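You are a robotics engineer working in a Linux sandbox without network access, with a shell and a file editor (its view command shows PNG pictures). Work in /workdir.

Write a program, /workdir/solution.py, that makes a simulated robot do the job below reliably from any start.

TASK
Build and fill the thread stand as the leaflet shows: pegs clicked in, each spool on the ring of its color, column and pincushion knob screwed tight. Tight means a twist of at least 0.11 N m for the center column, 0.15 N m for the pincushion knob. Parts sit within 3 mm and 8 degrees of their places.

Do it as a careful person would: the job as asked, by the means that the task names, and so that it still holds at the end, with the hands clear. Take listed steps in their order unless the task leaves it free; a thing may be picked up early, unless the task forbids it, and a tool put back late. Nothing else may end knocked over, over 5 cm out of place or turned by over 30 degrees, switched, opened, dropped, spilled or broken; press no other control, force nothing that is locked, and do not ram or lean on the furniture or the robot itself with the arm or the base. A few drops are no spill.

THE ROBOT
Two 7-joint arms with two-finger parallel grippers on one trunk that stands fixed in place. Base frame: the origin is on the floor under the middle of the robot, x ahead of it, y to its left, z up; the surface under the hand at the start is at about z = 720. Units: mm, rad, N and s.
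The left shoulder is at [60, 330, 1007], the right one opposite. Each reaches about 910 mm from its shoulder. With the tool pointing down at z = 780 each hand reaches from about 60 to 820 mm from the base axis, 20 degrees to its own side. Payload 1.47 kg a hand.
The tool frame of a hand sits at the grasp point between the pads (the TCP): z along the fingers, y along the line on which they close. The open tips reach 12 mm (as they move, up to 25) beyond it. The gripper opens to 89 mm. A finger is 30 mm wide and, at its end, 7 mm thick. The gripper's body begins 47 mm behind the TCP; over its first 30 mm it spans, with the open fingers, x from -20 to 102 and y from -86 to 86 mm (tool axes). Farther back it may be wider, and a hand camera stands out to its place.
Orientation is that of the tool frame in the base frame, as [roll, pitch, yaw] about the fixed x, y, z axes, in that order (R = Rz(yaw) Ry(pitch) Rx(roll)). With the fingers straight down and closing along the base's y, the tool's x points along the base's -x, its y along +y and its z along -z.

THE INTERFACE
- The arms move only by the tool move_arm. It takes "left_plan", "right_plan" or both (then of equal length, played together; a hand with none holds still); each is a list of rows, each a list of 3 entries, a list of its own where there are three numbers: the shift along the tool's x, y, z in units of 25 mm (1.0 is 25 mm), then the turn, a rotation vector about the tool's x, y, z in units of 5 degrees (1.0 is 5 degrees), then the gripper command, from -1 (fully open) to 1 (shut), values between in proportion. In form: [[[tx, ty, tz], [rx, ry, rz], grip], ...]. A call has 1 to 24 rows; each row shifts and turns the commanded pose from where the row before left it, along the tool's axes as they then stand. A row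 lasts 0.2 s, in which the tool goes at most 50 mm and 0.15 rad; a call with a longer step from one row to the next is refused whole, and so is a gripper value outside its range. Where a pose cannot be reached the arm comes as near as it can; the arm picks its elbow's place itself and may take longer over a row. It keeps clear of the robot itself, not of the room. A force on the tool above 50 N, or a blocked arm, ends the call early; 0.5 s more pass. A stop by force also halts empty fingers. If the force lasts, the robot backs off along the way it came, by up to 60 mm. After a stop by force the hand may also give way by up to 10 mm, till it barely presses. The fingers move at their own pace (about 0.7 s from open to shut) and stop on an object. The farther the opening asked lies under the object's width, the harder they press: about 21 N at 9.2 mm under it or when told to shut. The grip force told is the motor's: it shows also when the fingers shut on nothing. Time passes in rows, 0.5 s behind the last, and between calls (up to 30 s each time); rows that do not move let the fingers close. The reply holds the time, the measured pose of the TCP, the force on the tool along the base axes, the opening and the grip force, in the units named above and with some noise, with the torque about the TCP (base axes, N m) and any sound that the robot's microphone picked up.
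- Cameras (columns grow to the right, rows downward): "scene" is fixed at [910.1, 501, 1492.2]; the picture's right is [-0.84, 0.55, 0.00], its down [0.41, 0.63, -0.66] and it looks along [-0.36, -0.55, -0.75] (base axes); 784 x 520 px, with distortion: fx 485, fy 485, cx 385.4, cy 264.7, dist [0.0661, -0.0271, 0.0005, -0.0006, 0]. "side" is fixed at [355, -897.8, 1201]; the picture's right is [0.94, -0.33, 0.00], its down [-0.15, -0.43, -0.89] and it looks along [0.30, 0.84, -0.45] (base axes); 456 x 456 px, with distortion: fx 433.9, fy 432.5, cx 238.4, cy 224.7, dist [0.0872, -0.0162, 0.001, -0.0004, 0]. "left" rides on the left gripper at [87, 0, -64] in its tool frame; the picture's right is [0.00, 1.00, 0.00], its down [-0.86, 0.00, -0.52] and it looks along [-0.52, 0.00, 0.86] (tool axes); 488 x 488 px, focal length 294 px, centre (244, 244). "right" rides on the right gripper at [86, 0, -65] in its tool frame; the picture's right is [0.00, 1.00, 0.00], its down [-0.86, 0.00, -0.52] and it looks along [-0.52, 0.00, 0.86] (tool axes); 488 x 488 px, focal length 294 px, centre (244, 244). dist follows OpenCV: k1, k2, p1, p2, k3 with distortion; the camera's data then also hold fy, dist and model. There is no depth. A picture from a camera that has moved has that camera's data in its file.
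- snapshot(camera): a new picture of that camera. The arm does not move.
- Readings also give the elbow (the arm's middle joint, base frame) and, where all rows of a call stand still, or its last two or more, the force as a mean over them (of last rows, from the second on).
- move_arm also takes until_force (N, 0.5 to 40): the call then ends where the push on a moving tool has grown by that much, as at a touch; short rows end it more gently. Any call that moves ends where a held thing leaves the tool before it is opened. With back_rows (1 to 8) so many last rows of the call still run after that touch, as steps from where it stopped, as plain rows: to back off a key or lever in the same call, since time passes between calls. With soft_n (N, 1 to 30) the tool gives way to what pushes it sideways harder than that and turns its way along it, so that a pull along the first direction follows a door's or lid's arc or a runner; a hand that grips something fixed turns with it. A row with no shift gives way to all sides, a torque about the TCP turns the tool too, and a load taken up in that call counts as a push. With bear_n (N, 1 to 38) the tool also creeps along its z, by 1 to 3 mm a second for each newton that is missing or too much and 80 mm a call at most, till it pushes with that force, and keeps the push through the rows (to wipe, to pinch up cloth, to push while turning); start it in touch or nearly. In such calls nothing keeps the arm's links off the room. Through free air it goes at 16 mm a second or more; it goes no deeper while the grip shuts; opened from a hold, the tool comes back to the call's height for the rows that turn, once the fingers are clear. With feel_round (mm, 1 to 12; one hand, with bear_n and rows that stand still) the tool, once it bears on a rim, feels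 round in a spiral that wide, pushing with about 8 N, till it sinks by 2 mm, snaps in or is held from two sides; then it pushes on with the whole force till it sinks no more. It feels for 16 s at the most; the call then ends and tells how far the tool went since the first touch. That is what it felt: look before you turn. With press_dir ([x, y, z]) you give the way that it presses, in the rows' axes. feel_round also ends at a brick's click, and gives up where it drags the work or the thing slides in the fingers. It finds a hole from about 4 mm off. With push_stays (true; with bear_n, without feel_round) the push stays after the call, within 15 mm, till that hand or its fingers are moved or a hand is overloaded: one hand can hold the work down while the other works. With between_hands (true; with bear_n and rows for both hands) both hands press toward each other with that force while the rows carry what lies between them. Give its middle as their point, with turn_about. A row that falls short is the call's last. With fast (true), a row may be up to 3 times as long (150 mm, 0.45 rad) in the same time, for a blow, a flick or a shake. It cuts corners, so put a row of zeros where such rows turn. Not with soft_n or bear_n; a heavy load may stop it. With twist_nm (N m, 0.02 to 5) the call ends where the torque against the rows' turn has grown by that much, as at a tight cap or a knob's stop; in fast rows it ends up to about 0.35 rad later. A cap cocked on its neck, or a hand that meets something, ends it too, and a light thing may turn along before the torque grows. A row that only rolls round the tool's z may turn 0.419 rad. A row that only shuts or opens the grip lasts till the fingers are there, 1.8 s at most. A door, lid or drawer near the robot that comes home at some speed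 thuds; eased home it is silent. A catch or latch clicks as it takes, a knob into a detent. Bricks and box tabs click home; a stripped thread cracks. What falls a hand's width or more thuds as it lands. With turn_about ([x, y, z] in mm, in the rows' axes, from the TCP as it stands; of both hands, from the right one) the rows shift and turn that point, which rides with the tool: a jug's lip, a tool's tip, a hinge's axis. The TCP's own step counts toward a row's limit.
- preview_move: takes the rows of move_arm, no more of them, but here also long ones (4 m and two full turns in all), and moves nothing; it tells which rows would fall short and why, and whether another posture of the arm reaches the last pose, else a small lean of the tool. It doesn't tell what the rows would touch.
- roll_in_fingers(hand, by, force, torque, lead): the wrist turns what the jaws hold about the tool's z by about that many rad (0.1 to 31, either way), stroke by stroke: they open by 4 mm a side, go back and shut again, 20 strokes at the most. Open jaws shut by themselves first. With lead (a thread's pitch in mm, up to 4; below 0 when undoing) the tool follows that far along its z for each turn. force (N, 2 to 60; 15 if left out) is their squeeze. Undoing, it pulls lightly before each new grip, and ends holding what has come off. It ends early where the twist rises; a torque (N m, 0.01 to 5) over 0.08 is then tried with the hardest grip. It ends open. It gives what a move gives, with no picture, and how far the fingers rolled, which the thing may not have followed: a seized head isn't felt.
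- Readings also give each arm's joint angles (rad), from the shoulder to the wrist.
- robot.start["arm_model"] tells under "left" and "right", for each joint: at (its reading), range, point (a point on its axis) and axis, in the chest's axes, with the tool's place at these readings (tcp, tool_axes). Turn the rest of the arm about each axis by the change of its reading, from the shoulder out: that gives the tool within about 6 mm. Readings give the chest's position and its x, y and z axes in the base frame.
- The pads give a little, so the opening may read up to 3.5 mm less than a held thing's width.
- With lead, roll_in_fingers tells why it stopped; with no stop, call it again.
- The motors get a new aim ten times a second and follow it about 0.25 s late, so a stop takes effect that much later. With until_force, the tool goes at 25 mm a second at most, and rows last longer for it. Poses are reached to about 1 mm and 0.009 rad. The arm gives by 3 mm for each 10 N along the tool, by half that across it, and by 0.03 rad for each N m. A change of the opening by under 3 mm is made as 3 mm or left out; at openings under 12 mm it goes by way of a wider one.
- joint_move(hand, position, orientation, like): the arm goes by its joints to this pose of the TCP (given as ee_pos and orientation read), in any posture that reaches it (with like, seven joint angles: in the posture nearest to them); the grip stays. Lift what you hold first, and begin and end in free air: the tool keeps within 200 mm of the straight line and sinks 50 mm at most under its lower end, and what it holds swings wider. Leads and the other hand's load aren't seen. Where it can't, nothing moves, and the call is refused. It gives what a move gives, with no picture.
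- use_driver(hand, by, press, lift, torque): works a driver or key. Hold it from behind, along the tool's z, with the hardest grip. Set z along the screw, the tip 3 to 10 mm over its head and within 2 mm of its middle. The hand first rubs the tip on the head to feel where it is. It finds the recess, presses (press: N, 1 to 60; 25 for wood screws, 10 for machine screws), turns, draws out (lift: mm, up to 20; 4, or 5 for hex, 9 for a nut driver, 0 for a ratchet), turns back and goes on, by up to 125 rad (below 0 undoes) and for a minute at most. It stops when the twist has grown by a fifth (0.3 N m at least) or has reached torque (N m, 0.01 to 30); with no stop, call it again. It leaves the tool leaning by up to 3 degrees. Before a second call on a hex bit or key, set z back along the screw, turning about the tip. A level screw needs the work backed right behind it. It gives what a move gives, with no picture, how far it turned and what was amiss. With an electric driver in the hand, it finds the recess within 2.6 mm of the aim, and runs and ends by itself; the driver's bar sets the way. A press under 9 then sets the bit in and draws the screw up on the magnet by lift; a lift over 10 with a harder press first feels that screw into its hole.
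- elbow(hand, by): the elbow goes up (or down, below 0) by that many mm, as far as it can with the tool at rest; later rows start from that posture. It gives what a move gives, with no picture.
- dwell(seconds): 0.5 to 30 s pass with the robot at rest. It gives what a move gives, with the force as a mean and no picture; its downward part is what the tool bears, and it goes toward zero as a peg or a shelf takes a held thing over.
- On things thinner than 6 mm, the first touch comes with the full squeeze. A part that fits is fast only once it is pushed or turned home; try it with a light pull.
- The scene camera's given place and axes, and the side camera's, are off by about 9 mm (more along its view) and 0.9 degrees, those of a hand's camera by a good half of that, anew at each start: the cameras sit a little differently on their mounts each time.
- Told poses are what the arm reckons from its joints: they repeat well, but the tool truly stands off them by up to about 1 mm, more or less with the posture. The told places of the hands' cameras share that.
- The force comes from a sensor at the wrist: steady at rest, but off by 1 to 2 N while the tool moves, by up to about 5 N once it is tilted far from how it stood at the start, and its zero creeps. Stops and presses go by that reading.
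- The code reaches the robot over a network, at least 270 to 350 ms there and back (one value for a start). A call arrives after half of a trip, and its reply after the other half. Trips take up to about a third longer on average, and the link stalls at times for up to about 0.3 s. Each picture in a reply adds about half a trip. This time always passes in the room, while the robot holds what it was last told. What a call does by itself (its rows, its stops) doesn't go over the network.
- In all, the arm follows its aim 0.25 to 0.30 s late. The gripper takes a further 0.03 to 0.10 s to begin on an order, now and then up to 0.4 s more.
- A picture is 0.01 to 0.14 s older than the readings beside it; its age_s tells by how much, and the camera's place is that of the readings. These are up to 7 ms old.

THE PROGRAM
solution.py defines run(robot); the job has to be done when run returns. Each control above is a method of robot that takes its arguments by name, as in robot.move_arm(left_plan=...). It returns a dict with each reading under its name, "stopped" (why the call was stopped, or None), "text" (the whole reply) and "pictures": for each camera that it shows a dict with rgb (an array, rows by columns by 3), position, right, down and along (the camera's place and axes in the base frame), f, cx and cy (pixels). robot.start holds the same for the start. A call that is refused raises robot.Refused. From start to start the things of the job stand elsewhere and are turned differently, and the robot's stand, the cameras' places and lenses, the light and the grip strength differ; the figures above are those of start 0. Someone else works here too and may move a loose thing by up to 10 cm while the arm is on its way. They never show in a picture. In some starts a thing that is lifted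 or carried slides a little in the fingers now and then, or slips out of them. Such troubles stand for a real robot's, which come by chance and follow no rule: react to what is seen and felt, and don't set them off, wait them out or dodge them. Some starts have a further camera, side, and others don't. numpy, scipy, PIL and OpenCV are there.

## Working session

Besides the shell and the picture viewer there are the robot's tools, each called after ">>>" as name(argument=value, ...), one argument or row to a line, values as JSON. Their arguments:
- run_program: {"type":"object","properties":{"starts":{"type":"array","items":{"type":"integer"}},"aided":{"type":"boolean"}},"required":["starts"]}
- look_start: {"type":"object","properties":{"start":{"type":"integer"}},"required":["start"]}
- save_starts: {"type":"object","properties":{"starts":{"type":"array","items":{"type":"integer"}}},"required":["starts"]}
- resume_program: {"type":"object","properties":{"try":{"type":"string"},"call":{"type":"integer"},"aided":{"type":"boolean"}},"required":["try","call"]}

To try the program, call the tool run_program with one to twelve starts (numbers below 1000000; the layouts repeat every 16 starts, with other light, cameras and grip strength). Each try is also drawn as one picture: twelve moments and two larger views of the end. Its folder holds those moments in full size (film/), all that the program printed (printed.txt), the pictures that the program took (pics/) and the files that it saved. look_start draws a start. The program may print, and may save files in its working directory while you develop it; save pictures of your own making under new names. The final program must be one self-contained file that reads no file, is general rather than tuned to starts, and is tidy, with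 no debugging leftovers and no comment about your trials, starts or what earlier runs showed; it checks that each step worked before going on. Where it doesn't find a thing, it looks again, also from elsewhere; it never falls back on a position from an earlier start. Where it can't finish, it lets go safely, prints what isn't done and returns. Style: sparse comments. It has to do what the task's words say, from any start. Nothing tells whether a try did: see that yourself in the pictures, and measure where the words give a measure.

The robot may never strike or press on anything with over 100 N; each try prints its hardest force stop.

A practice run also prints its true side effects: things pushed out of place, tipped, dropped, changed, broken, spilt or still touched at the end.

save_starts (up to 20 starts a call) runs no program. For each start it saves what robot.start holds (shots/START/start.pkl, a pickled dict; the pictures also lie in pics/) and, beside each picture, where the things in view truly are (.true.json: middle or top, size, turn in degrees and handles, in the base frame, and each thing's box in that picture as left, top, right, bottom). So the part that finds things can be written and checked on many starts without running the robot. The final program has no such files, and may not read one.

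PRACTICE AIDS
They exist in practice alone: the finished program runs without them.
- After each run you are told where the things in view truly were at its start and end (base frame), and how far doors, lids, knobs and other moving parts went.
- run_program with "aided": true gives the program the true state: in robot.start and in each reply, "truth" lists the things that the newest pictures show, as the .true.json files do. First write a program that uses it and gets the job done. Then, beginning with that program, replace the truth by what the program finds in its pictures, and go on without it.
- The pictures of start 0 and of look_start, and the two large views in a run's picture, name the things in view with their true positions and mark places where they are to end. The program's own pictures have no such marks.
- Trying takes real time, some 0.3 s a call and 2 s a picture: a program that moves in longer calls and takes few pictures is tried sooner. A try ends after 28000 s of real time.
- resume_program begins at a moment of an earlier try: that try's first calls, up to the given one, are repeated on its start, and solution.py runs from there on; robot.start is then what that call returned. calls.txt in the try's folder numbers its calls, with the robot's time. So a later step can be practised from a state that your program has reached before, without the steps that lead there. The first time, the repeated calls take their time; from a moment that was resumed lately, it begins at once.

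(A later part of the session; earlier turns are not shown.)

>>> run_program(
  starts=[1,4,5,7,8,11,12,15],
  aided=true,
)

```text
start 1: the program ran to its end; ended at 93 s after 70 calls; force stops 0; side effects: none; picture: runs/005_start1/film.png
truly, at the start (base frame, mm): red wooden spool middle [498.0, -309.0, 748.0], turned 119.0 degrees; orange wooden spool middle [480.0, 169.0, 748.0], turned -145.0 degrees; yellow wooden spool middle [559.0, 378.0, 748.0], turned 81.0 degrees; green wooden spool middle [614.0, -421.0, 748.0], turned 78.0 degrees; blue wooden spool middle [703.0, -338.0, 748.0], turned -71.0 degrees; purple wooden spool middle [604.0, 159.0, 748.0], turned 51.0 degrees; bobbin tier middle [859.0, 288.0, 731.0], turned 163.0 degrees; wound bobbin middle [468.0, 277.0, 729.0], turned -44.0 degrees; wound bobbin middle [535.0, 300.0, 732.0], turned -144.0 degrees; wound bobbin middle [637.0, -360.0, 732.0], turned -102.0 degrees; wound bobbin middle [606.0, -316.0, 732.0], turned -87.0 degrees; center column middle [809.0, -233.0, 732.0], turned 168.0 degrees; spool peg middle [550.0, 135.0, 759.0], turned 180.0 degrees; spool peg middle [550.0, -165.0, 759.0], turned 180.0 degrees; spool peg middle [550.0, 185.0, 759.0], turned 180.0 degrees; spool peg middle [550.0, -215.0, 759.0], turned 180.0 degrees
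truly, at the end (base frame, mm): red wooden spool middle [498.0, -309.0, 748.0], turned 119.0 degrees; orange wooden spool middle [480.0, 169.0, 748.0], turned -145.0 degrees; yellow wooden spool middle [559.0, 378.0, 748.0], turned 81.0 degrees; green wooden spool middle [614.0, -421.0, 748.0], turned 78.0 degrees; blue wooden spool middle [703.0, -338.0, 748.0], turned -71.0 degrees; purple wooden spool middle [604.0, 159.0, 748.0], turned 51.0 degrees; bobbin tier middle [859.0, 288.0, 731.0], turned 163.0 degrees; wound bobbin middle [468.0, 277.0, 729.0], turned -44.0 degrees; wound bobbin middle [535.0, 300.0, 732.0], turned -144.0 degrees; wound bobbin middle [637.0, -360.0, 732.0], turned -102.0 degrees; wound bobbin middle [606.0, -316.0, 732.0], turned -87.0 degrees; center column middle [809.0, -233.0, 732.0], turned 168.0 degrees; spool peg middle [550.0, 135.0, 759.0], turned 180.0 degrees; spool peg middle [550.0, -165.0, 759.0], turned 180.0 degrees; spool peg middle [550.0, 185.0, 759.0], turned 180.0 degrees; spool peg middle [550.0, -215.0, 759.0], turned 180.0 degrees
54.17, 857.83, -1.38, -0.0, -0.0]} 5 51.5 wall 2.9 78 [] [[-0.513, 0.469, 0.942, 1.983, -0.482, 0.925, -1.087]]
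snap hover_right_peg0_1 wall 1.4
go {'right': [450.0, -400.0, 950.0, -1.5, 0.0, 0.0]} 6 54.0 wall 1.8 81 [] [[-1.061, -0.33, 0.817, 2.32, 0.281, 1.072, -2.059]]
go {'left': [606.32, -5.83, 840.0, -0.23, -0.07, -0.29]} 11 57.9 wall 3.8 85 [] [[0.71, 0.545, -0.161, 1.775, -0.037, 0.55, -2.758]]
snap cal_left0 wall 1.5
go {'left': [616.71, -29.27, 875.11, 0.47, 0.0, -0.0]} 6 61.2 wall 2.8 89 [] [[0.696, 0.77, -0.194, 1.208, 0.148, 1.175, -2.178]]
snap cal_left1 wall 0.9
go {'left': [640.66, -25.15, 840.83, 1.17, 0.0, -0.0]} 6 63.7 wall 2.0 92 [] [[0.735, 0.909, -0.323, 1.087, 0.271, 1.185, -1.548]]
snap cal_left2 wall 1.5
go {'left': [646.58, -20.16, 850.48, 1.87, -0.1, -0.03]} 6 66.2 wall 2.2 96 [] [[0.792, 0.85, -0.436, 1.213, 0.443, 1.093, -0.967]]
snap cal_left3 wall 0.9
go {'left': [625.26, -2.22, 840.0, 2.57, -0.19, -0.29]} 6 68.7 wall 2.1 99 [] [[1.005, 0.639, -0.543, 1.752, 0.62, 0.541, -0.454]]
snap cal_left4 wall 1.5
go {'left': [546.48, 136.57, 858.37, 2.72, -0.06, -0.14]} 4 70.8 wall 1.9 102 [] [[1.152, 0.321, -0.801, 2.126, 0.382, 0.668, -0.319]]
snap hover_left_peg0_3 wall 1.0
go {'left': [476.46, 170.53, 847.37, 2.73, -0.06, -0.14]} 2 72.5 wall 1.2 104 [] [[1.299, 0.033, -0.929, 2.445, 0.059, 0.525, -0.082]]
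snap hover_left_spool1_3 wall 0.9
go {'left': [464.2, 277.65, 840.0, 2.97, -0.03, -0.15]} 3 74.4 wall 1.3 107 [] [[1.18, -0.154, -1.08, 2.578, -0.265, 0.497, 0.15]]
snap hover_left_bobbin2_3 wall 1.3
go {'left': [801.24, 291.2, 840.0, 3.05, -0.01, -0.15]} 8 78.2 wall 3.1 111 [] [[0.304, 1.145, -0.634, 0.791, 0.623, 1.196, -0.251]]
snap hover_left_tier3_3 wall 0.9
go {'left': [763.98, 282.03, 840.0, 1.65, 0.0, 0.0]} 11 82.5 wall 3.9 116 [] [[0.264, 1.082, -0.466, 0.815, 0.421, 1.316, -1.571]]
snap hover_left_tier3_1 wall 1.5
go {'left': [468.0, 265.96, 840.0, 1.57, 0.0, 0.0]} 7 85.3 wall 2.2 120 [] [[0.796, 0.021, -0.641, 2.426, 0.023, 0.702, -1.435]]
snap hover_left_bobbin2_1 wall 0.9
go {'left': [477.41, 158.27, 846.83, 1.33, 0.0, -0.0]} 3 87.2 wall 1.6 122 [] [[0.878, 0.131, -0.492, 2.276, 0.086, 0.75, -1.475]]
snap hover_left_spool1_1 wall 1.0
go {'left': [547.27, 124.3, 857.83, 1.32, 0.0, -0.0]} 2 88.9 wall 1.9 125 [] [[0.866, 0.367, -0.506, 1.951, 0.225, 0.88, -1.578]]
snap hover_left_peg0_1 wall 0.9
go {'left': [450.0, 400.0, 950.0, 1.5, 0.0, 0.0]} 7 92.4 wall 3.1 129 [] [[0.649, -0.312, -0.77, 2.32, -0.246, 1.065, -1.623]]

start 4: the program ran to its end; ended at 90 s after 70 calls; force stops 0; side effects: none; picture: runs/005_start4/film.png
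truly, at the start (base frame, mm): red wooden spool middle [651.0, -303.0, 748.0], turned -115.0 degrees; orange wooden spool middle [451.0, 22.0, 735.0], turned -86.0 degrees; yellow wooden spool middle [682.0, 322.0, 748.0], turned 121.0 degrees; green wooden spool middle [439.0, -346.0, 735.0], turned -93.0 degrees; blue wooden spool middle [602.0, -424.0, 748.0], turned -25.0 degrees; purple wooden spool middle [492.0, 121.0, 748.0], turned -56.0 degrees; bobbin tier middle [814.0, 170.0, 735.0], turned -109.0 degrees; wound bobbin middle [601.0, 248.0, 732.0], turned -96.0 degrees; wound bobbin middle [596.0, 293.0, 732.0], turned 82.0 degrees; wound bobbin middle [730.0, -399.0, 732.0], turned 149.0 degrees; wound bobbin middle [652.0, -461.0, 732.0], turned 94.0 degrees; center column middle [737.0, 83.0, 738.0], turned 45.0 degrees; spool peg middle [550.0, 35.0, 759.0], turned 180.0 degrees; spool peg middle [550.0, -265.0, 759.0], turned 180.0 degrees; spool peg middle [550.0, 85.0, 759.0], turned 180.0 degrees; spool peg middle [550.0, -315.0, 759.0], turned 180.0 degrees
truly, at the end (base frame, mm): red wooden spool middle [651.0, -303.0, 748.0], turned -115.0 degrees; orange wooden spool middle [451.0, 22.0, 735.0], turned -86.0 degrees; yellow wooden spool middle [682.0, 322.0, 748.0], turned 121.0 degrees; green wooden spool middle [439.0, -346.0, 735.0], turned -93.0 degrees; blue wooden spool middle [602.0, -424.0, 748.0], turned -25.0 degrees; purple wooden spool middle [492.0, 121.0, 748.0], turned -56.0 degrees; bobbin tier middle [814.0, 170.0, 735.0], turned -109.0 degrees; wound bobbin middle [601.0, 248.0, 732.0], turned -96.0 degrees; wound bobbin middle [596.0, 293.0, 732.0], turned 82.0 degrees; wound bobbin middle [730.0, -399.0, 732.0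], turned 149.0 degrees; wound bobbin middle [652.0, -461.0, 732.0], turned 94.0 degrees; center column middle [737.0, 83.0, 738.0], turned 45.0 degrees; spool peg middle [550.0, 35.0, 759.0], turned 180.0 degrees; spool peg middle [550.0, -265.0, 759.0], turned 180.0 degrees; spool peg middle [550.0, 85.0, 759.0], turned 180.0 degrees; spool peg middle [550.0, -315.0, 759.0], turned 180.0 degrees
 wall 4.9 88 [] [[0.773, 0.724, -0.108, 1.475, -0.052, 0.667, -2.752]]
snap cal_left0 wall 1.8
go {'left': [600.91, -114.96, 875.11, 0.35, 0.0, -0.0]} 6 53.9 wall 2.3 92 [] [[0.747, 0.99, -0.14, 0.813, 0.122, 1.346, -2.154]]
snap cal_left1 wall 1.1
go {'left': [613.24, -104.6, 840.83, 1.05, 0.0, -0.0]} 6 56.6 wall 3.1 97 [] [[0.771, 1.025, -0.229, 0.859, 0.206, 1.272, -1.503]]
snap cal_left2 wall 2.1
go {'left': [631.63, -109.41, 850.48, 1.75, -0.1, -0.02]} 6 59.1 wall 2.7 102 [] [[0.785, 1.049, -0.342, 0.829, 0.382, 1.241, -0.887]]
snap cal_left3 wall 1.4
go {'left': [626.89, -100.0, 840.0, 2.45, -0.22, -0.27]} 6 61.7 wall 2.2 105 [] [[0.993, 0.792, -0.459, 1.464, 0.538, 0.644, -0.361]]
snap cal_left4 wall 1.7
go {'left': [448.08, 24.51, 840.0, 2.43, -0.1, -0.11]} 5 64.1 wall 2.6 109 [] [[1.342, 0.23, -0.675, 2.264, 0.279, 0.559, -0.246]]
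snap hover_left_spool0_3 wall 1.1
go {'left': [546.78, 37.12, 858.37, 2.56, -0.08, -0.13]} 3 66.1 wall 1.6 112 [] [[1.161, 0.447, -0.679, 1.936, 0.421, 0.742, -0.326]]
snap hover_left_peg1_3 wall 1.2
go {'left': [733.44, 84.47, 840.0, 2.75, -0.06, -0.14]} 5 68.7 wall 2.4 116 [] [[0.675, 0.986, -0.592, 1.089, 0.565, 1.063, -0.297]]
snap hover_left_column2_3 wall 1.5
go {'left': [786.79, 175.94, 840.0, 2.89, -0.04, -0.15]} 3 71.4 wall 2.5 120 [] [[0.436, 1.136, -0.576, 0.778, 0.567, 1.19, -0.223]]
snap hover_left_tier3_3 wall 1.0
go {'left': [597.22, 248.74, 840.0, 2.95, -0.03, -0.15]} 5 74.7 wall 3.0 124 [] [[0.902, 0.445, -0.798, 2.054, 0.522, 0.674, -0.41]]
snap hover_left_bobbin4_3 wall 1.8
go {'left': [600.77, 236.96, 840.0, 1.55, 0.0, -0.0]} 11 78.4 wall 2.9 128 [] [[0.641, 0.461, -0.522, 1.881, 0.293, 0.871, -1.62]]
snap hover_left_bobbin4_1 wall 1.0
go {'left': [748.56, 172.7, 840.0, 1.49, 0.0, -0.0]} 4 80.7 wall 1.7 131 [] [[0.379, 1.084, -0.374, 0.784, 0.332, 1.323, -1.538]]
snap hover_left_tier3_1 wall 1.6
go {'left': [717.67, 78.4, 840.0, 1.35, 0.0, -0.0]} 3 82.7 wall 1.5 134 [] [[0.534, 1.056, -0.389, 0.838, 0.349, 1.3, -1.553]]
snap hover_left_column2_1 wall 1.0
go {'left': [545.57, 24.89, 857.83, 1.16, 0.0, -0.0]} 4 84.9 wall 1.8 137 [] [[0.916, 0.487, -0.412, 1.756, 0.234, 0.941, -1.571]]
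snap hover_left_peg1_1 wall 1.1
go {'left': [445.34, 12.52, 840.0, 1.03, 0.0, -0.0]} 3 86.9 wall 1.7 140 [] [[1.033, 0.284, -0.36, 2.091, 0.145, 0.792, -1.527]]
snap hover_left_spool0_1 wall 1.6
go {'left': [450.0, 400.0, 950.0, 1.5, 0.0, 0.0]} 9 90.0 wall 2.6 144 [] [[0.644, -0.309, -0.766, 2.321, -0.243, 1.063, -1.623]]

start 5: the program ran to its end; ended at 98 s after 70 calls; force stops 0; side effects: none; picture: runs/005_start5/film.png
truly, at the start (base frame, mm): red wooden spool middle [562.0, -345.0, 748.0], turned 80.0 degrees; orange wooden spool middle [537.0, 163.0, 748.0], turned 93.0 degrees; yellow wooden spool middle [735.0, 290.0, 748.0], turned -132.0 degrees; green wooden spool middle [511.0, -46.0, 745.0], turned 109.0 degrees; blue wooden spool middle [642.0, -306.0, 748.0], turned -98.0 degrees; purple wooden spool middle [679.0, 123.0, 748.0], turned 144.0 degrees; bobbin tier middle [765.0, 175.0, 737.0], turned -90.0 degrees; wound bobbin middle [560.0, 328.0, 732.0], turned 147.0 degrees; wound bobbin middle [605.0, 301.0, 732.0], turned 119.0 degrees; wound bobbin middle [731.0, -336.0, 732.0], turned 103.0 degrees; wound bobbin middle [711.0, -376.0, 732.0], turned -23.0 degrees; center column middle [853.0, -62.0, 732.0], turned 157.0 degrees; spool peg middle [600.0, 135.0, 759.0], turned 180.0 degrees; spool peg middle [600.0, -165.0, 759.0], turned 180.0 degrees; spool peg middle [600.0, 185.0, 759.0], turned 180.0 degrees; spool peg middle [600.0, -215.0, 759.0], turned 180.0 degrees
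truly, at the end (base frame, mm): red wooden spool middle [562.0, -345.0, 748.0], turned 80.0 degrees; orange wooden spool middle [537.0, 163.0, 748.0], turned 93.0 degrees; yellow wooden spool middle [735.0, 290.0, 748.0], turned -132.0 degrees; green wooden spool middle [511.0, -46.0, 745.0], turned 109.0 degrees; blue wooden spool middle [642.0, -306.0, 748.0], turned -98.0 degrees; purple wooden spool middle [679.0, 123.0, 748.0], turned 144.0 degrees; bobbin tier middle [765.0, 175.0, 737.0], turned -90.0 degrees; wound bobbin middle [560.0, 328.0, 732.0], turned 147.0 degrees; wound bobbin middle [605.0, 301.0, 732.0], turned 119.0 degrees; wound bobbin middle [731.0, -336.0, 732.0], turned 103.0 degrees; wound bobbin middle [711.0, -376.0, 732.0], turned -23.0 degrees; center column middle [853.0, -62.0, 732.0], turned 157.0 degrees; spool peg middle [600.0, 135.0, 759.0], turned 180.0 degrees; spool peg middle [600.0, -165.0, 759.0], turned 180.0 degrees; spool peg middle [600.0, 185.0, 759.0], turned 180.0 degrees; spool peg middle [600.0, -215.0, 759.0], turned 180.0 degrees
.98, 843.83, -1.14, -0.0, -0.0]} 5 55.5 wall 1.8 79 [] [[2.635, -1.408, -1.473, 1.833, -1.391, 1.628, -0.66]]
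snap hover_right_spool0_1 wall 1.5
go {'right': [450.0, -400.0, 950.0, -1.5, 0.0, 0.0]} 9 58.7 wall 2.6 83 [] [[1.613, -1.487, -1.079, 2.204, -1.197, 1.904, -0.888]]
go {'left': [656.02, -7.19, 840.0, -0.2, -0.06, -0.29]} 11 61.9 wall 2.7 86 [] [[0.656, 0.679, -0.148, 1.557, -0.021, 0.632, -2.772]]
snap cal_left0 wall 1.7
go {'left': [661.96, -27.39, 875.11, 0.5, 0.0, -0.0]} 6 64.6 wall 2.0 89 [] [[0.627, 0.986, -0.211, 0.829, 0.182, 1.335, -2.171]]
snap cal_left1 wall 1.1
go {'left': [672.57, -15.27, 840.83, 1.2, 0.0, -0.0]} 6 67.2 wall 2.1 93 [] [[0.642, 1.04, -0.291, 0.845, 0.265, 1.286, -1.522]]
snap cal_left2 wall 1.6
go {'left': [691.48, -17.24, 850.48, 1.9, -0.09, -0.03]} 6 69.8 wall 2.2 96 [] [[0.651, 1.061, -0.401, 0.815, 0.442, 1.258, -0.909]]
snap cal_left3 wall 1.1
go {'left': [674.82, -2.92, 840.0, 2.6, -0.18, -0.3]} 6 72.5 wall 2.1 100 [] [[0.908, 0.77, -0.524, 1.531, 0.6, 0.625, -0.41]]
snap cal_left4 wall 1.5
go {'left': [596.43, 136.46, 858.37, 2.75, -0.06, -0.14]} 4 74.8 wall 1.6 103 [] [[1.005, 0.466, -0.723, 1.93, 0.463, 0.747, -0.353]]
snap hover_left_peg0_3 wall 1.0
go {'left': [533.42, 164.42, 847.37, 2.76, -0.06, -0.14]} 2 76.6 wall 1.3 105 [] [[1.126, 0.26, -0.801, 2.227, 0.34, 0.606, -0.291]]
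snap hover_left_spool1_3 wall 1.0
go {'left': [761.27, 175.98, 840.0, 2.88, -0.04, -0.15]} 5 79.9 wall 2.4 108 [] [[0.55, 1.007, -0.623, 1.059, 0.593, 1.087, -0.293]]
snap hover_left_tier2_3 wall 1.7
go {'left': [556.15, 328.18, 840.0, 3.1, -0.01, -0.15]} 6 83.3 wall 2.8 113 [] [[0.918, 0.316, -0.923, 2.241, 0.459, 0.604, -0.374]]
snap hover_left_bobbin3_3 wall 1.0
go {'left': [561.38, 317.05, 840.0, 1.7, 0.0, 0.0]} 11 87.7 wall 3.4 117 [] [[0.682, 0.34, -0.688, 2.087, 0.295, 0.803, -1.627]]
snap hover_left_bobbin3_1 wall 1.5
go {'left': [746.46, 167.87, 840.0, 1.48, 0.0, -0.0]} 6 90.3 wall 1.9 121 [] [[0.401, 1.087, -0.414, 0.785, 0.372, 1.332, -1.548]]
snap hover_left_tier2_1 wall 1.0
go {'left': [534.72, 152.2, 846.83, 1.36, 0.0, -0.0]} 5 92.9 wall 2.3 124 [] [[0.857, 0.312, -0.525, 2.065, 0.211, 0.813, -1.578]]
snap hover_left_spool1_1 wall 1.7
go {'left': [597.62, 124.22, 857.83, 1.35, 0.0, -0.0]} 2 94.9 wall 1.4 127 [] [[0.803, 0.52, -0.518, 1.735, 0.312, 0.967, -1.621]]
snap hover_left_peg0_1 wall 1.0
go {'left': [450.0, 400.0, 950.0, 1.5, 0.0, 0.0]} 7 97.9 wall 2.2 130 [] [[0.649, -0.316, -0.77, 2.321, -0.255, 1.065, -1.613]]

start 7: the program ran to its end; ended at 95 s after 70 calls; force stops 0; side effects: none; picture: runs/005_start7/film.png
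truly, at the start (base frame, mm): red wooden spool middle [550.0, -228.0, 748.0], turned -4.0 degrees; orange wooden spool middle [645.0, 183.0, 748.0], turned 168.0 degrees; yellow wooden spool middle [590.0, 348.0, 748.0], turned -93.0 degrees; green wooden spool middle [646.0, -380.0, 748.0], turned -162.0 degrees; blue wooden spool middle [740.0, -256.0, 748.0], turned -61.0 degrees; purple wooden spool middle [654.0, 247.0, 748.0], turned -54.0 degrees; bobbin tier middle [792.0, 240.0, 737.0], turned 93.0 degrees; wound bobbin middle [789.0, 343.0, 732.0], turned 8.0 degrees; wound bobbin middle [596.0, 414.0, 732.0], turned 98.0 degrees; wound bobbin middle [667.0, -314.0, 732.0], turned 158.0 degrees; wound bobbin middle [706.0, -314.0, 732.0], turned -19.0 degrees; center column middle [741.0, -140.0, 738.0], turned -157.0 degrees; spool peg middle [600.0, 185.0, 759.0], turned 180.0 degrees; spool peg middle [600.0, -115.0, 759.0], turned 180.0 degrees; spool peg middle [600.0, 235.0, 759.0], turned 180.0 degrees; spool peg middle [600.0, -165.0, 759.0], turned 180.0 degrees
truly, at the end (base frame, mm): red wooden spool middle [550.0, -228.0, 748.0], turned -4.0 degrees; orange wooden spool middle [645.0, 183.0, 748.0], turned 168.0 degrees; yellow wooden spool middle [590.0, 348.0, 748.0], turned -93.0 degrees; green wooden spool middle [646.0, -380.0, 748.0], turned -162.0 degrees; blue wooden spool middle [740.0, -256.0, 748.0], turned -61.0 degrees; purple wooden spool middle [654.0, 247.0, 748.0], turned -54.0 degrees; bobbin tier middle [792.0, 240.0, 737.0], turned 93.0 degrees; wound bobbin middle [789.0, 343.0, 732.0], turned 8.0 degrees; wound bobbin middle [596.0, 414.0, 732.0], turned 98.0 degrees; wound bobbin middle [667.0, -314.0, 732.0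], turned 158.0 degrees; wound bobbin middle [706.0, -314.0, 732.0], turned -19.0 degrees; center column middle [741.0, -140.0, 738.0], turned -157.0 degrees; spool peg middle [600.0, 185.0, 759.0], turned 180.0 degrees; spool peg middle [600.0, -115.0, 759.0], turned 180.0 degrees; spool peg middle [600.0, 235.0, 759.0], turned 180.0 degrees; spool peg middle [600.0, -165.0, 759.0], turned 180.0 degrees
04.3, 857.83, -1.32, -0.0, -0.0]} 4 53.5 wall 2.3 83 [] [[0.822, 0.545, -0.511, 1.698, 0.309, 0.981, -1.621]]
snap hover_right_peg0_1 wall 1.0
go {'right': [450.0, -400.0, 950.0, -1.5, 0.0, 0.0]} 8 56.4 wall 2.4 86 [] [[0.679, -0.325, -0.799, 2.321, -0.26, 1.065, -1.609]]
go {'left': [655.61, 40.35, 840.0, -0.13, -0.04, -0.3]} 10 59.9 wall 3.9 90 [] [[0.782, 0.635, -0.367, 1.669, 0.194, 0.593, -2.906]]
snap cal_left0 wall 1.0
go {'left': [668.25, 18.04, 875.11, 0.57, 0.0, -0.0]} 6 63.2 wall 2.5 93 [] [[0.682, 0.909, -0.394, 1.002, 0.321, 1.286, -2.241]]
snap cal_left1 wall 1.7
go {'left': [691.68, 24.47, 840.83, 1.27, 0.0, -0.0]} 6 65.8 wall 2.2 97 [] [[0.654, 1.054, -0.457, 0.859, 0.408, 1.3, -1.573]]
snap cal_left2 wall 1.1
go {'left': [697.07, 30.02, 850.48, 1.97, -0.09, -0.04]} 6 68.4 wall 2.0 100 [] [[0.714, 0.976, -0.562, 1.033, 0.579, 1.189, -1.0]]
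snap cal_left3 wall 1.8
go {'left': [674.1, 45.79, 840.0, 2.67, -0.16, -0.31]} 6 70.9 wall 1.9 104 [] [[1.009, 0.771, -0.716, 1.625, 0.796, 0.658, -0.524]]
snap cal_left4 wall 1.0
go {'left': [641.31, 184.09, 847.37, 2.85, -0.04, -0.14]} 4 73.0 wall 1.8 107 [] [[0.984, 0.656, -0.867, 1.789, 0.674, 0.84, -0.471]]
snap hover_left_spool0_3 wall 1.0
go {'left': [596.32, 186.15, 858.37, 2.84, -0.04, -0.14]} 1 74.6 wall 1.2 109 [] [[1.136, 0.529, -0.965, 1.972, 0.625, 0.789, -0.463]]
snap hover_left_peg1_3 wall 1.6
go {'left': [788.2, 240.63, 840.0, 2.98, -0.02, -0.15]} 5 77.4 wall 2.5 113 [] [[0.457, 1.129, -0.768, 0.895, 0.756, 1.19, -0.319]]
snap hover_left_tier2_3 wall 1.0
go {'left': [785.15, 343.09, 840.0, 3.12, -0.0, -0.15]} 3 80.1 wall 2.3 117 [] [[0.36, 1.087, -0.775, 0.988, 0.747, 1.152, -0.332]]
snap hover_left_bobbin3_3 wall 1.7
go {'left': [766.62, 331.65, 840.0, 1.72, 0.0, 0.0]} 11 83.7 wall 2.9 121 [] [[0.236, 1.098, -0.572, 0.817, 0.517, 1.328, -1.607]]
snap hover_left_bobbin3_1 wall 1.0
go {'left': [759.32, 232.99, 840.0, 1.58, 0.0, 0.0]} 3 86.4 wall 1.9 124 [] [[0.367, 1.112, -0.576, 0.787, 0.524, 1.351, -1.6]]
snap hover_left_tier2_1 wall 1.5
go {'left': [598.53, 174.06, 857.83, 1.44, 0.0, -0.0]} 4 89.2 wall 2.2 128 [] [[0.862, 0.515, -0.675, 1.798, 0.391, 0.965, -1.681]]
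snap hover_left_peg1_1 wall 1.0
go {'left': [643.71, 172.04, 846.83, 1.45, 0.0, -0.0]} 1 91.5 wall 1.8 130 [] [[0.777, 0.677, -0.654, 1.59, 0.456, 1.033, -1.695]]
snap hover_left_spool0_1 wall 1.7
go {'left': [450.0, 400.0, 950.0, 1.5, 0.0, 0.0]} 7 95.0 wall 2.9 135 [] [[0.794, -0.367, -0.895, 2.318, -0.323, 1.082, -1.552]]

start 8: the program ran to its end; ended at 94 s after 70 calls; force stops 0; side effects: none; picture: runs/005_start8/film.png
truly, at the start (base frame, mm): red wooden spool middle [628.0, -327.0, 748.0], turned -92.0 degrees; orange wooden spool middle [497.0, 288.0, 748.0], turned 42.0 degrees; yellow wooden spool middle [553.0, 449.0, 748.0], turned -152.0 degrees; green wooden spool middle [539.0, -263.0, 748.0], turned -49.0 degrees; blue wooden spool middle [610.0, -245.0, 748.0], turned -70.0 degrees; purple wooden spool middle [451.0, 189.0, 735.0], turned -85.0 degrees; bobbin tier middle [715.0, 275.0, 737.0], turned -90.0 degrees; wound bobbin middle [703.0, 536.0, 726.0], turned 128.0 degrees; wound bobbin middle [690.0, 348.0, 732.0], turned 16.0 degrees; wound bobbin middle [607.0, -192.0, 732.0], turned 122.0 degrees; wound bobbin middle [726.0, -315.0, 732.0], turned -112.0 degrees; center column middle [677.0, -60.0, 738.0], turned 129.0 degrees; spool peg middle [550.0, 235.0, 759.0], turned 180.0 degrees; spool peg middle [550.0, -65.0, 759.0], turned 180.0 degrees; spool peg middle [550.0, 285.0, 759.0], turned 180.0 degrees; spool peg middle [550.0, -115.0, 759.0], turned 180.0 degrees
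truly, at the end (base frame, mm): red wooden spool middle [628.0, -327.0, 748.0], turned -92.0 degrees; orange wooden spool middle [497.0, 288.0, 748.0], turned 42.0 degrees; yellow wooden spool middle [553.0, 449.0, 748.0], turned -152.0 degrees; green wooden spool middle [539.0, -263.0, 748.0], turned -49.0 degrees; blue wooden spool middle [610.0, -245.0, 748.0], turned -70.0 degrees; purple wooden spool middle [451.0, 189.0, 735.0], turned -85.0 degrees; bobbin tier middle [715.0, 275.0, 737.0], turned -90.0 degrees; wound bobbin middle [703.0, 536.0, 726.0], turned 128.0 degrees; wound bobbin middle [690.0, 348.0, 732.0], turned 16.0 degrees; wound bobbin middle [607.0, -192.0, 732.0], turned 122.0 degrees; wound bobbin middle [726.0, -315.0, 732.0], turned -112.0 degrees; center column middle [677.0, -60.0, 738.0], turned 129.0 degrees; spool peg middle [550.0, 235.0, 759.0], turned 180.0 degrees; spool peg middle [550.0, -65.0, 759.0], turned 180.0 degrees; spool peg middle [550.0, 285.0, 759.0], turned 180.0 degrees; spool peg middle [550.0, -115.0, 759.0], turned 180.0 degrees
: [673.91, -49.4, 840.0, -1.29, -0.0, -0.0]} 3 52.5 wall 2.8 90 [] [[0.717, 0.922, -0.496, 1.115, 0.412, 1.204, -1.609]]
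snap hover_right_column0_1 wall 1.1
go {'right': [450.0, -400.0, 950.0, -1.5, 0.0, 0.0]} 10 56.6 wall 4.7 95 [] [[0.773, -0.354, -0.878, 2.321, -0.312, 1.072, -1.564]]
go {'left': [605.43, 88.83, 840.0, -0.1, -0.03, -0.3]} 9 60.2 wall 5.4 101 [] [[0.831, 0.442, -0.41, 1.99, 0.14, 0.466, -2.878]]
snap cal_left0 wall 1.4
go {'left': [618.91, 67.02, 875.11, 0.6, 0.0, -0.0]} 6 62.6 wall 2.5 105 [] [[0.799, 0.637, -0.48, 1.489, 0.312, 1.094, -2.279]]
snap cal_left1 wall 1.6
go {'left': [642.08, 74.35, 840.83, 1.3, 0.0, -0.0]} 6 65.1 wall 2.7 109 [] [[0.822, 0.773, -0.574, 1.414, 0.443, 1.082, -1.667]]
snap cal_left2 wall 1.0
go {'left': [647.26, 80.1, 850.48, 2.0, -0.09, -0.04]} 6 68.4 wall 3.0 113 [] [[0.892, 0.763, -0.702, 1.48, 0.63, 1.049, -1.11]]
snap cal_left3 wall 1.8
go {'left': [623.7, 94.98, 840.0, 2.7, -0.15, -0.32]} 6 71.0 wall 2.3 117 [] [[1.168, 0.618, -0.833, 1.932, 0.871, 0.55, -0.628]]
snap cal_left4 wall 1.0
go {'left': [447.43, 190.46, 840.0, 2.75, -0.06, -0.14]} 5 73.5 wall 2.6 121 [] [[2.169, 0.223, -1.792, 2.55, 0.449, 0.532, -0.382]]
snap hover_left_spool0_3 wall 1.6
go {'left': [546.25, 235.89, 858.37, 2.91, -0.03, -0.15]} 3 75.4 wall 1.8 124 [] [[1.286, 0.33, -1.122, 2.227, 0.496, 0.672, -0.398]]
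snap hover_left_peg1_3 wall 1.0
go {'left': [711.18, 275.48, 840.0, 3.02, -0.02, -0.15]} 4 77.5 wall 1.8 127 [] [[0.684, 0.833, -0.822, 1.511, 0.73, 0.956, -0.456]]
snap hover_left_tier2_3 wall 1.0
go {'left': [699.29, 534.98, 840.0, 3.41, 0.04, -0.14]} 6 80.1 wall 2.1 130 [] [[0.283, 0.92, -0.88, 1.405, 0.801, 1.025, -0.452]]
snap hover_left_bobbin3_3 wall 1.5
go {'left': [707.69, 526.01, 840.0, 2.01, 0.0, 0.0]} 11 83.6 wall 3.0 134 [] [[0.052, 0.956, -0.62, 1.11, 0.529, 1.223, -1.662]]
snap hover_left_bobbin3_1 wall 1.1
go {'left': [715.5, 263.97, 840.0, 1.62, 0.0, 0.0]} 6 86.0 wall 2.1 138 [] [[0.463, 0.857, -0.56, 1.267, 0.45, 1.14, -1.653]]
snap hover_left_tier2_1 wall 1.6
go {'left': [549.31, 223.98, 857.83, 1.51, 0.0, -0.0]} 4 88.9 wall 2.3 141 [] [[0.855, 0.305, -0.679, 2.065, 0.26, 0.852, -1.607]]
snap hover_left_peg1_1 wall 1.1
go {'left': [448.62, 178.22, 840.0, 1.35, 0.0, -0.0]} 3 90.8 wall 1.6 144 [] [[1.005, 0.031, -0.634, 2.417, 0.035, 0.695, -1.443]]
snap hover_left_spool0_1 wall 1.0
go {'left': [450.0, 400.0, 950.0, 1.5, 0.0, 0.0]} 6 94.0 wall 2.8 148 [] [[0.757, -0.356, -0.859, 2.32, -0.307, 1.079, -1.566]]

start 11: the program ran to its end; ended at 93 s after 70 calls; force stops 0; side effects: none; picture: runs/005_start11/film.png
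truly, at the start (base frame, mm): red wooden spool middle [442.0, -182.0, 735.0], turned -83.0 degrees; orange wooden spool middle [518.0, 96.0, 748.0], turned -165.0 degrees; yellow wooden spool middle [681.0, 356.0, 748.0], turned 107.0 degrees; green wooden spool middle [541.0, -348.0, 748.0], turned -138.0 degrees; blue wooden spool middle [688.0, -321.0, 748.0], turned 97.0 degrees; purple wooden spool middle [620.0, 220.0, 748.0], turned -117.0 degrees; bobbin tier middle [791.0, 273.0, 736.0], turned 38.0 degrees; wound bobbin middle [517.0, 257.0, 732.0], turned 18.0 degrees; wound bobbin middle [572.0, 387.0, 732.0], turned 125.0 degrees; wound bobbin middle [654.0, -408.0, 732.0], turned -153.0 degrees; wound bobbin middle [679.0, -368.0, 732.0], turned -78.0 degrees; center column middle [767.0, -17.0, 737.0], turned -39.0 degrees; spool peg middle [550.0, 135.0, 759.0], turned 180.0 degrees; spool peg middle [550.0, -165.0, 759.0], turned 180.0 degrees; spool peg middle [550.0, 185.0, 759.0], turned 180.0 degrees; spool peg middle [550.0, -215.0, 759.0], turned 180.0 degrees
truly, at the end (base frame, mm): red wooden spool middle [442.0, -182.0, 735.0], turned -83.0 degrees; orange wooden spool middle [518.0, 96.0, 748.0], turned -165.0 degrees; yellow wooden spool middle [681.0, 356.0, 748.0], turned 107.0 degrees; green wooden spool middle [541.0, -348.0, 748.0], turned -138.0 degrees; blue wooden spool middle [688.0, -321.0, 748.0], turned 97.0 degrees; purple wooden spool middle [620.0, 220.0, 748.0], turned -117.0 degrees; bobbin tier middle [791.0, 273.0, 736.0], turned 38.0 degrees; wound bobbin middle [517.0, 257.0, 732.0], turned 18.0 degrees; wound bobbin middle [572.0, 387.0, 732.0], turned 125.0 degrees; wound bobbin middle [654.0, -408.0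, 732.0], turned -153.0 degrees; wound bobbin middle [679.0, -368.0, 732.0], turned -78.0 degrees; center column middle [767.0, -17.0, 737.0], turned -39.0 degrees; spool peg middle [550.0, 135.0, 759.0], turned 180.0 degrees; spool peg middle [550.0, -165.0, 759.0], turned 180.0 degrees; spool peg middle [550.0, 185.0, 759.0], turned 180.0 degrees; spool peg middle [550.0, -215.0, 759.0], turned 180.0 degrees
35, 840.0, -1.28, -0.0, -0.0]} 5 53.6 wall 2.2 81 [] [[0.168, 1.133, 0.674, 0.785, -0.616, 1.37, -1.222]]
snap hover_right_column0_1 wall 1.0
go {'right': [450.0, -400.0, 950.0, -1.5, 0.0, 0.0]} 10 57.7 wall 3.1 85 [] [[-1.026, -0.319, 0.789, 2.321, 0.26, 1.066, -2.037]]
go {'left': [606.32, -5.83, 840.0, -0.23, -0.07, -0.29]} 11 61.5 wall 3.9 89 [] [[0.881, 0.565, -0.347, 1.782, 0.148, 0.546, -2.883]]
snap cal_left0 wall 1.0
go {'left': [616.71, -29.27, 875.11, 0.47, 0.0, -0.0]} 6 64.7 wall 2.4 92 [] [[0.831, 0.813, -0.417, 1.18, 0.318, 1.215, -2.251]]
snap cal_left1 wall 1.7
go {'left': [640.66, -25.15, 840.83, 1.17, 0.0, -0.0]} 6 67.2 wall 1.9 96 [] [[0.841, 0.948, -0.527, 1.084, 0.45, 1.216, -1.63]]
snap cal_left2 wall 1.0
go {'left': [646.58, -20.16, 850.48, 1.87, -0.1, -0.03]} 6 69.7 wall 2.1 99 [] [[0.894, 0.906, -0.625, 1.192, 0.607, 1.147, -1.037]]
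snap cal_left3 wall 1.5
go {'left': [625.26, -2.22, 840.0, 2.57, -0.19, -0.29]} 6 72.2 wall 2.1 103 [] [[1.169, 0.723, -0.75, 1.73, 0.84, 0.62, -0.576]]
snap cal_left4 wall 1.2
go {'left': [514.64, 97.89, 847.37, 2.63, -0.07, -0.13]} 4 74.3 wall 1.9 106 [] [[1.485, 0.408, -1.047, 2.175, 0.579, 0.677, -0.452]]
snap hover_left_spool0_3 wall 1.0
go {'left': [546.48, 136.57, 858.37, 2.72, -0.06, -0.14]} 2 76.0 wall 1.2 108 [] [[1.377, 0.438, -1.052, 2.108, 0.581, 0.737, -0.456]]
snap hover_left_peg1_3 wall 1.4
go {'left': [513.22, 257.77, 840.0, 2.94, -0.03, -0.15]} 3 78.0 wall 1.4 111 [] [[1.454, 0.291, -1.288, 2.381, 0.531, 0.588, -0.431]]
snap hover_left_bobbin2_3 wall 1.0
go {'left': [787.17, 273.46, 840.0, 3.02, -0.02, -0.15]} 6 80.5 wall 2.3 114 [] [[0.433, 1.108, -0.768, 0.942, 0.745, 1.171, -0.323]]
snap hover_left_tier3_3 wall 1.0
go {'left': [761.66, 264.31, 840.0, 1.62, 0.0, 0.0]} 11 84.0 wall 2.8 118 [] [[0.339, 1.094, -0.579, 0.826, 0.518, 1.328, -1.609]]
snap hover_left_tier3_1 wall 1.7
go {'left': [516.68, 245.96, 840.0, 1.54, 0.0, -0.0]} 6 86.7 wall 1.9 122 [] [[1.028, 0.253, -0.857, 2.231, 0.279, 0.759, -1.614]]
snap hover_left_bobbin2_1 wall 0.9
go {'left': [547.27, 124.3, 857.83, 1.32, 0.0, -0.0]} 3 88.5 wall 1.3 124 [] [[1.051, 0.414, -0.716, 1.948, 0.34, 0.906, -1.656]]
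snap hover_left_peg1_1 wall 0.9
go {'left': [514.29, 85.6, 846.83, 1.23, 0.0, -0.0]} 2 90.2 wall 1.3 126 [] [[1.115, 0.38, -0.668, 2.011, 0.314, 0.852, -1.641]]
snap hover_left_spool0_1 wall 1.6
go {'left': [450.0, 400.0, 950.0, 1.5, 0.0, 0.0]} 8 93.1 wall 2.4 130 [] [[0.857, -0.4, -0.953, 2.318, -0.356, 1.094, -1.532]]

start 12: the program ran to its end; ended at 100 s after 70 calls; force stops 0; side effects: none; picture: runs/005_start12/film.png
truly, at the start (base frame, mm): red wooden spool middle [479.0, -238.0, 748.0], turned 131.0 degrees; orange wooden spool middle [594.0, -183.0, 748.0], turned 4.0 degrees; yellow wooden spool middle [651.0, 319.0, 748.0], turned 16.0 degrees; green wooden spool middle [641.0, -444.0, 748.0], turned 146.0 degrees; blue wooden spool middle [636.0, -337.0, 748.0], turned 167.0 degrees; purple wooden spool middle [440.0, 90.0, 735.0], turned -87.0 degrees; bobbin tier middle [681.0, 149.0, 737.0], turned 140.0 degrees; wound bobbin middle [558.0, 332.0, 732.0], turned 32.0 degrees; wound bobbin middle [736.0, 367.0, 732.0], turned -127.0 degrees; wound bobbin middle [696.0, -310.0, 732.0], turned 41.0 degrees; wound bobbin middle [588.0, -359.0, 732.0], turned 148.0 degrees; center column middle [795.0, -291.0, 734.0], turned 68.0 degrees; spool peg middle [550.0, 135.0, 759.0], turned 180.0 degrees; spool peg middle [550.0, -165.0, 759.0], turned 180.0 degrees; spool peg middle [550.0, 185.0, 759.0], turned 180.0 degrees; spool peg middle [550.0, -215.0, 759.0], turned 180.0 degrees
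truly, at the end (base frame, mm): red wooden spool middle [479.0, -238.0, 748.0], turned 131.0 degrees; orange wooden spool middle [594.0, -183.0, 748.0], turned 4.0 degrees; yellow wooden spool middle [651.0, 319.0, 748.0], turned 16.0 degrees; green wooden spool middle [641.0, -444.0, 748.0], turned 146.0 degrees; blue wooden spool middle [636.0, -337.0, 748.0], turned 167.0 degrees; purple wooden spool middle [440.0, 90.0, 735.0], turned -87.0 degrees; bobbin tier middle [681.0, 149.0, 737.0], turned 140.0 degrees; wound bobbin middle [558.0, 332.0, 732.0], turned 32.0 degrees; wound bobbin middle [736.0, 367.0, 732.0], turned -127.0 degrees; wound bobbin middle [696.0, -310.0, 732.0], turned 41.0 degrees; wound bobbin middle [588.0, -359.0, 732.0], turned 148.0 degrees; center column middle [795.0, -291.0, 734.0], turned 68.0 degrees; spool peg middle [550.0, 135.0, 759.0], turned 180.0 degrees; spool peg middle [550.0, -165.0, 759.0], turned 180.0 degrees; spool peg middle [550.0, 185.0, 759.0], turned 180.0 degrees; spool peg middle [550.0, -215.0, 759.0], turned 180.0 degrees
 -154.17, 857.83, -1.38, -0.0, -0.0]} 3 56.3 wall 2.7 93 [] [[0.585, 0.298, -0.253, 2.0, 0.099, 0.853, -1.489]]
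snap hover_right_peg0_1 wall 2.2
go {'right': [450.0, -400.0, 950.0, -1.5, 0.0, 0.0]} 6 59.8 wall 4.0 99 [] [[0.389, -0.262, -0.534, 2.332, -0.147, 1.04, -1.698]]
go {'left': [606.32, -5.83, 840.0, -0.23, -0.07, -0.29]} 11 63.7 wall 4.4 103 [] [[0.901, 0.565, -0.368, 1.785, 0.159, 0.55, -2.883]]
snap cal_left0 wall 1.8
go {'left': [616.71, -29.27, 875.11, 0.47, 0.0, -0.0]} 6 66.4 wall 2.2 107 [] [[0.824, 0.798, -0.4, 1.203, 0.298, 1.194, -2.251]]
snap cal_left1 wall 1.3
go {'left': [640.66, -25.15, 840.83, 1.17, 0.0, -0.0]} 6 69.9 wall 2.8 111 [] [[0.829, 0.948, -0.501, 1.077, 0.433, 1.215, -1.62]]
snap cal_left2 wall 1.7
go {'left': [646.58, -20.16, 850.48, 1.87, -0.1, -0.03]} 6 72.5 wall 2.6 116 [] [[0.883, 0.895, -0.606, 1.199, 0.597, 1.14, -1.031]]
snap cal_left3 wall 1.2
go {'left': [625.26, -2.22, 840.0, 2.57, -0.19, -0.29]} 6 76.0 wall 2.7 120 [] [[1.157, 0.721, -0.74, 1.723, 0.813, 0.62, -0.559]]
snap cal_left4 wall 1.7
go {'left': [436.83, 92.19, 840.0, 2.54, -0.09, -0.12]} 5 78.5 wall 2.2 124 [] [[1.876, 0.154, -1.297, 2.445, 0.304, 0.518, -0.265]]
snap hover_left_spool0_3 wall 1.0
go {'left': [546.48, 136.57, 858.37, 2.72, -0.06, -0.14]} 3 80.5 wall 1.6 126 [] [[1.367, 0.442, -1.045, 2.101, 0.581, 0.742, -0.452]]
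snap hover_left_peg1_3 wall 1.0
go {'left': [677.35, 150.23, 840.0, 2.82, -0.05, -0.14]} 3 82.7 wall 1.6 129 [] [[0.915, 0.806, -0.841, 1.569, 0.74, 0.935, -0.463]]
snap hover_left_tier2_3 wall 1.6
go {'left': [554.15, 332.14, 840.0, 3.1, -0.01, -0.15]} 5 85.3 wall 2.0 133 [] [[1.129, 0.433, -1.155, 2.236, 0.675, 0.668, -0.529]]
snap hover_left_bobbin3_3 wall 1.0
go {'left': [559.47, 321.06, 840.0, 1.7, 0.0, 0.0]} 11 89.7 wall 4.0 138 [] [[0.824, 0.396, -0.853, 2.082, 0.4, 0.836, -1.7]]
snap hover_left_bobbin3_1 wall 1.6
go {'left': [679.3, 138.09, 840.0, 1.42, 0.0, -0.0]} 5 92.3 wall 1.9 141 [] [[0.71, 0.843, -0.616, 1.319, 0.494, 1.133, -1.679]]
snap hover_left_tier2_1 wall 1.0
go {'left': [547.27, 124.3, 857.83, 1.32, 0.0, -0.0]} 3 94.3 wall 1.6 144 [] [[1.059, 0.408, -0.724, 1.96, 0.347, 0.892, -1.663]]
snap hover_left_peg1_1 wall 1.1
go {'left': [435.36, 79.98, 840.0, 1.14, 0.0, -0.0]} 3 97.3 wall 2.8 148 [] [[1.258, 0.169, -0.679, 2.274, 0.155, 0.745, -1.538]]
snap hover_left_spool0_1 wall 1.0
go {'left': [450.0, 400.0, 950.0, 1.5, 0.0, 0.0]} 8 100.3 wall 2.5 151 [] [[0.885, -0.428, -0.967, 2.32, -0.391, 1.103, -1.494]]

start 15: the program ran to its end; ended at 107 s after 71 calls; force stops 0; side effects: none; picture: runs/005_start15/film.png
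truly, at the start (base frame, mm): red wooden spool middle [443.0, -22.0, 735.0], turned -81.0 degrees; orange wooden spool middle [605.0, -79.0, 748.0], turned -4.0 degrees; yellow wooden spool middle [533.0, 383.0, 748.0], turned -69.0 degrees; green wooden spool middle [494.0, 141.0, 748.0], turned -173.0 degrees; blue wooden spool middle [639.0, -277.0, 748.0], turned 46.0 degrees; purple wooden spool middle [603.0, 231.0, 748.0], turned -45.0 degrees; bobbin tier middle [780.0, 385.0, 737.0], turned -123.0 degrees; wound bobbin middle [616.0, 441.0, 732.0], turned 130.0 degrees; wound bobbin middle [678.0, 416.0, 732.0], turned -11.0 degrees; wound bobbin middle [650.0, -217.0, 732.0], turned 149.0 degrees; wound bobbin middle [592.0, -237.0, 732.0], turned 92.0 degrees; center column middle [761.0, -94.0, 737.0], turned 127.0 degrees; spool peg middle [550.0, 235.0, 759.0], turned 180.0 degrees; spool peg middle [550.0, -65.0, 759.0], turned 180.0 degrees; spool peg middle [550.0, 285.0, 759.0], turned 180.0 degrees; spool peg middle [550.0, -115.0, 759.0], turned 180.0 degrees
truly, at the end (base frame, mm): red wooden spool middle [443.0, -22.0, 735.0], turned -81.0 degrees; orange wooden spool middle [605.0, -79.0, 748.0], turned -4.0 degrees; yellow wooden spool middle [533.0, 383.0, 748.0], turned -69.0 degrees; green wooden spool middle [494.0, 141.0, 748.0], turned -173.0 degrees; blue wooden spool middle [639.0, -277.0, 748.0], turned 46.0 degrees; purple wooden spool middle [603.0, 231.0, 748.0], turned -45.0 degrees; bobbin tier middle [780.0, 385.0, 737.0], turned -123.0 degrees; wound bobbin middle [616.0, 441.0, 732.0], turned 130.0 degrees; wound bobbin middle [678.0, 416.0, 732.0], turned -11.0 degrees; wound bobbin middle [650.0, -217.0, 732.0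], turned 149.0 degrees; wound bobbin middle [592.0, -237.0, 732.0], turned 92.0 degrees; center column middle [761.0, -94.0, 737.0], turned 127.0 degrees; spool peg middle [550.0, 235.0, 759.0], turned 180.0 degrees; spool peg middle [550.0, -65.0, 759.0], turned 180.0 degrees; spool peg middle [550.0, 285.0, 759.0], turned 180.0 degrees; spool peg middle [550.0, -115.0, 759.0], turned 180.0 degrees
5, -12.58, 840.0, -1.02, -0.0, -0.0]} 3 63.6 wall 1.7 104 [] [[0.857, 0.253, -0.164, 2.121, 0.056, 0.775, -1.459]]
snap hover_right_spool0_1 wall 1.6
go {'right': [450.0, -400.0, 950.0, -1.5, 0.0, 0.0]} 9 67.6 wall 3.5 109 [] [[0.468, -0.271, -0.604, 2.323, -0.176, 1.054, -1.67]]
go {'left': [605.43, 88.83, 840.0, -0.1, -0.03, -0.3]} 9 70.3 wall 2.8 112 [] [[0.108, 0.443, 0.342, 1.957, -0.471, 0.529, -2.45]]
snap cal_left0 wall 1.6
go {'left': [618.91, 67.02, 875.11, 0.6, 0.0, -0.0]} 6 72.9 wall 2.2 115 [] [[0.202, 0.6, 0.311, 1.504, -0.201, 1.068, -1.983]]
snap cal_left1 wall 1.0
go {'left': [642.08, 74.35, 840.83, 1.3, 0.0, -0.0]} 6 76.2 wall 2.8 119 [] [[0.286, 0.695, 0.175, 1.429, -0.131, 1.03, -1.353]]
snap cal_left2 wall 1.8
go {'left': [647.26, 80.1, 850.48, 2.0, -0.09, -0.04]} 6 78.8 wall 1.9 123 [] [[0.314, 0.63, 0.086, 1.518, 0.028, 0.92, -0.77]]
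snap cal_left3 wall 1.1
go {'left': [623.7, 94.98, 840.0, 2.7, -0.15, -0.32]} 6 81.3 wall 2.2 126 [] [[0.452, 0.435, -0.061, 1.983, 0.106, 0.379, -0.129]]
snap cal_left4 wall 1.6
go {'left': [546.25, 235.89, 858.37, 2.91, -0.03, -0.15]} 4 84.4 wall 2.2 130 [] [[0.36, 0.145, -0.173, 2.257, 0.061, 0.588, -0.091]]
snap hover_left_peg0_3 wall 1.0
go {'left': [529.16, 382.73, 847.37, 3.21, 0.01, -0.15]} 4 86.6 wall 1.7 133 [] [[0.197, 0.101, -0.309, 2.349, 0.07, 0.548, -0.093]]
snap hover_left_spool1_3 wall 1.7
go {'left': [776.15, 384.87, 840.0, 3.18, 0.01, -0.15]} 6 90.1 wall 2.8 137 [] [[0.063, 0.918, -0.244, 1.098, 0.234, 1.0, -0.15]]
snap hover_left_tier2_3 wall 1.0
go {'left': [612.19, 440.4, 840.0, 3.3, 0.02, -0.15]} 4 92.2 wall 1.7 140 [] [[0.11, 0.386, -0.325, 1.998, 0.206, 0.632, -0.183]]
snap hover_left_bobbin3_3 wall 1.8
go {'left': [619.54, 430.54, 840.0, 1.9, 0.0, 0.0]} 11 95.8 wall 2.9 145 [] [[-0.087, 0.473, -0.105, 1.787, 0.061, 0.888, -1.464]]
snap hover_left_bobbin3_1 wall 1.0
go {'left': [764.3, 372.82, 840.0, 1.78, 0.0, 0.0]} 4 98.1 wall 3.0 149 [] [[-0.045, 1.045, -0.037, 0.812, 0.038, 1.286, -1.445]]
snap hover_left_tier2_1 wall 1.7
go {'left': [535.63, 372.28, 846.83, 1.81, 0.0, 0.0]} 5 101.3 wall 2.3 153 [] [[-0.042, 0.192, -0.045, 2.175, 0.01, 0.777, -1.424]]
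snap hover_left_spool1_1 wall 0.9
go {'left': [549.31, 223.98, 857.83, 1.51, 0.0, -0.0]} 4 104.2 wall 2.4 156 [] [[0.115, 0.237, 0.101, 2.075, -0.031, 0.831, -1.393]]
snap hover_left_peg0_1 wall 1.6
go {'left': [450.0, 400.0, 950.0, 1.5, 0.0, 0.0]} 5 106.7 wall 1.9 159 [] [[-0.087, -0.225, -0.086, 2.332, -0.023, 1.033, -1.805]]
```

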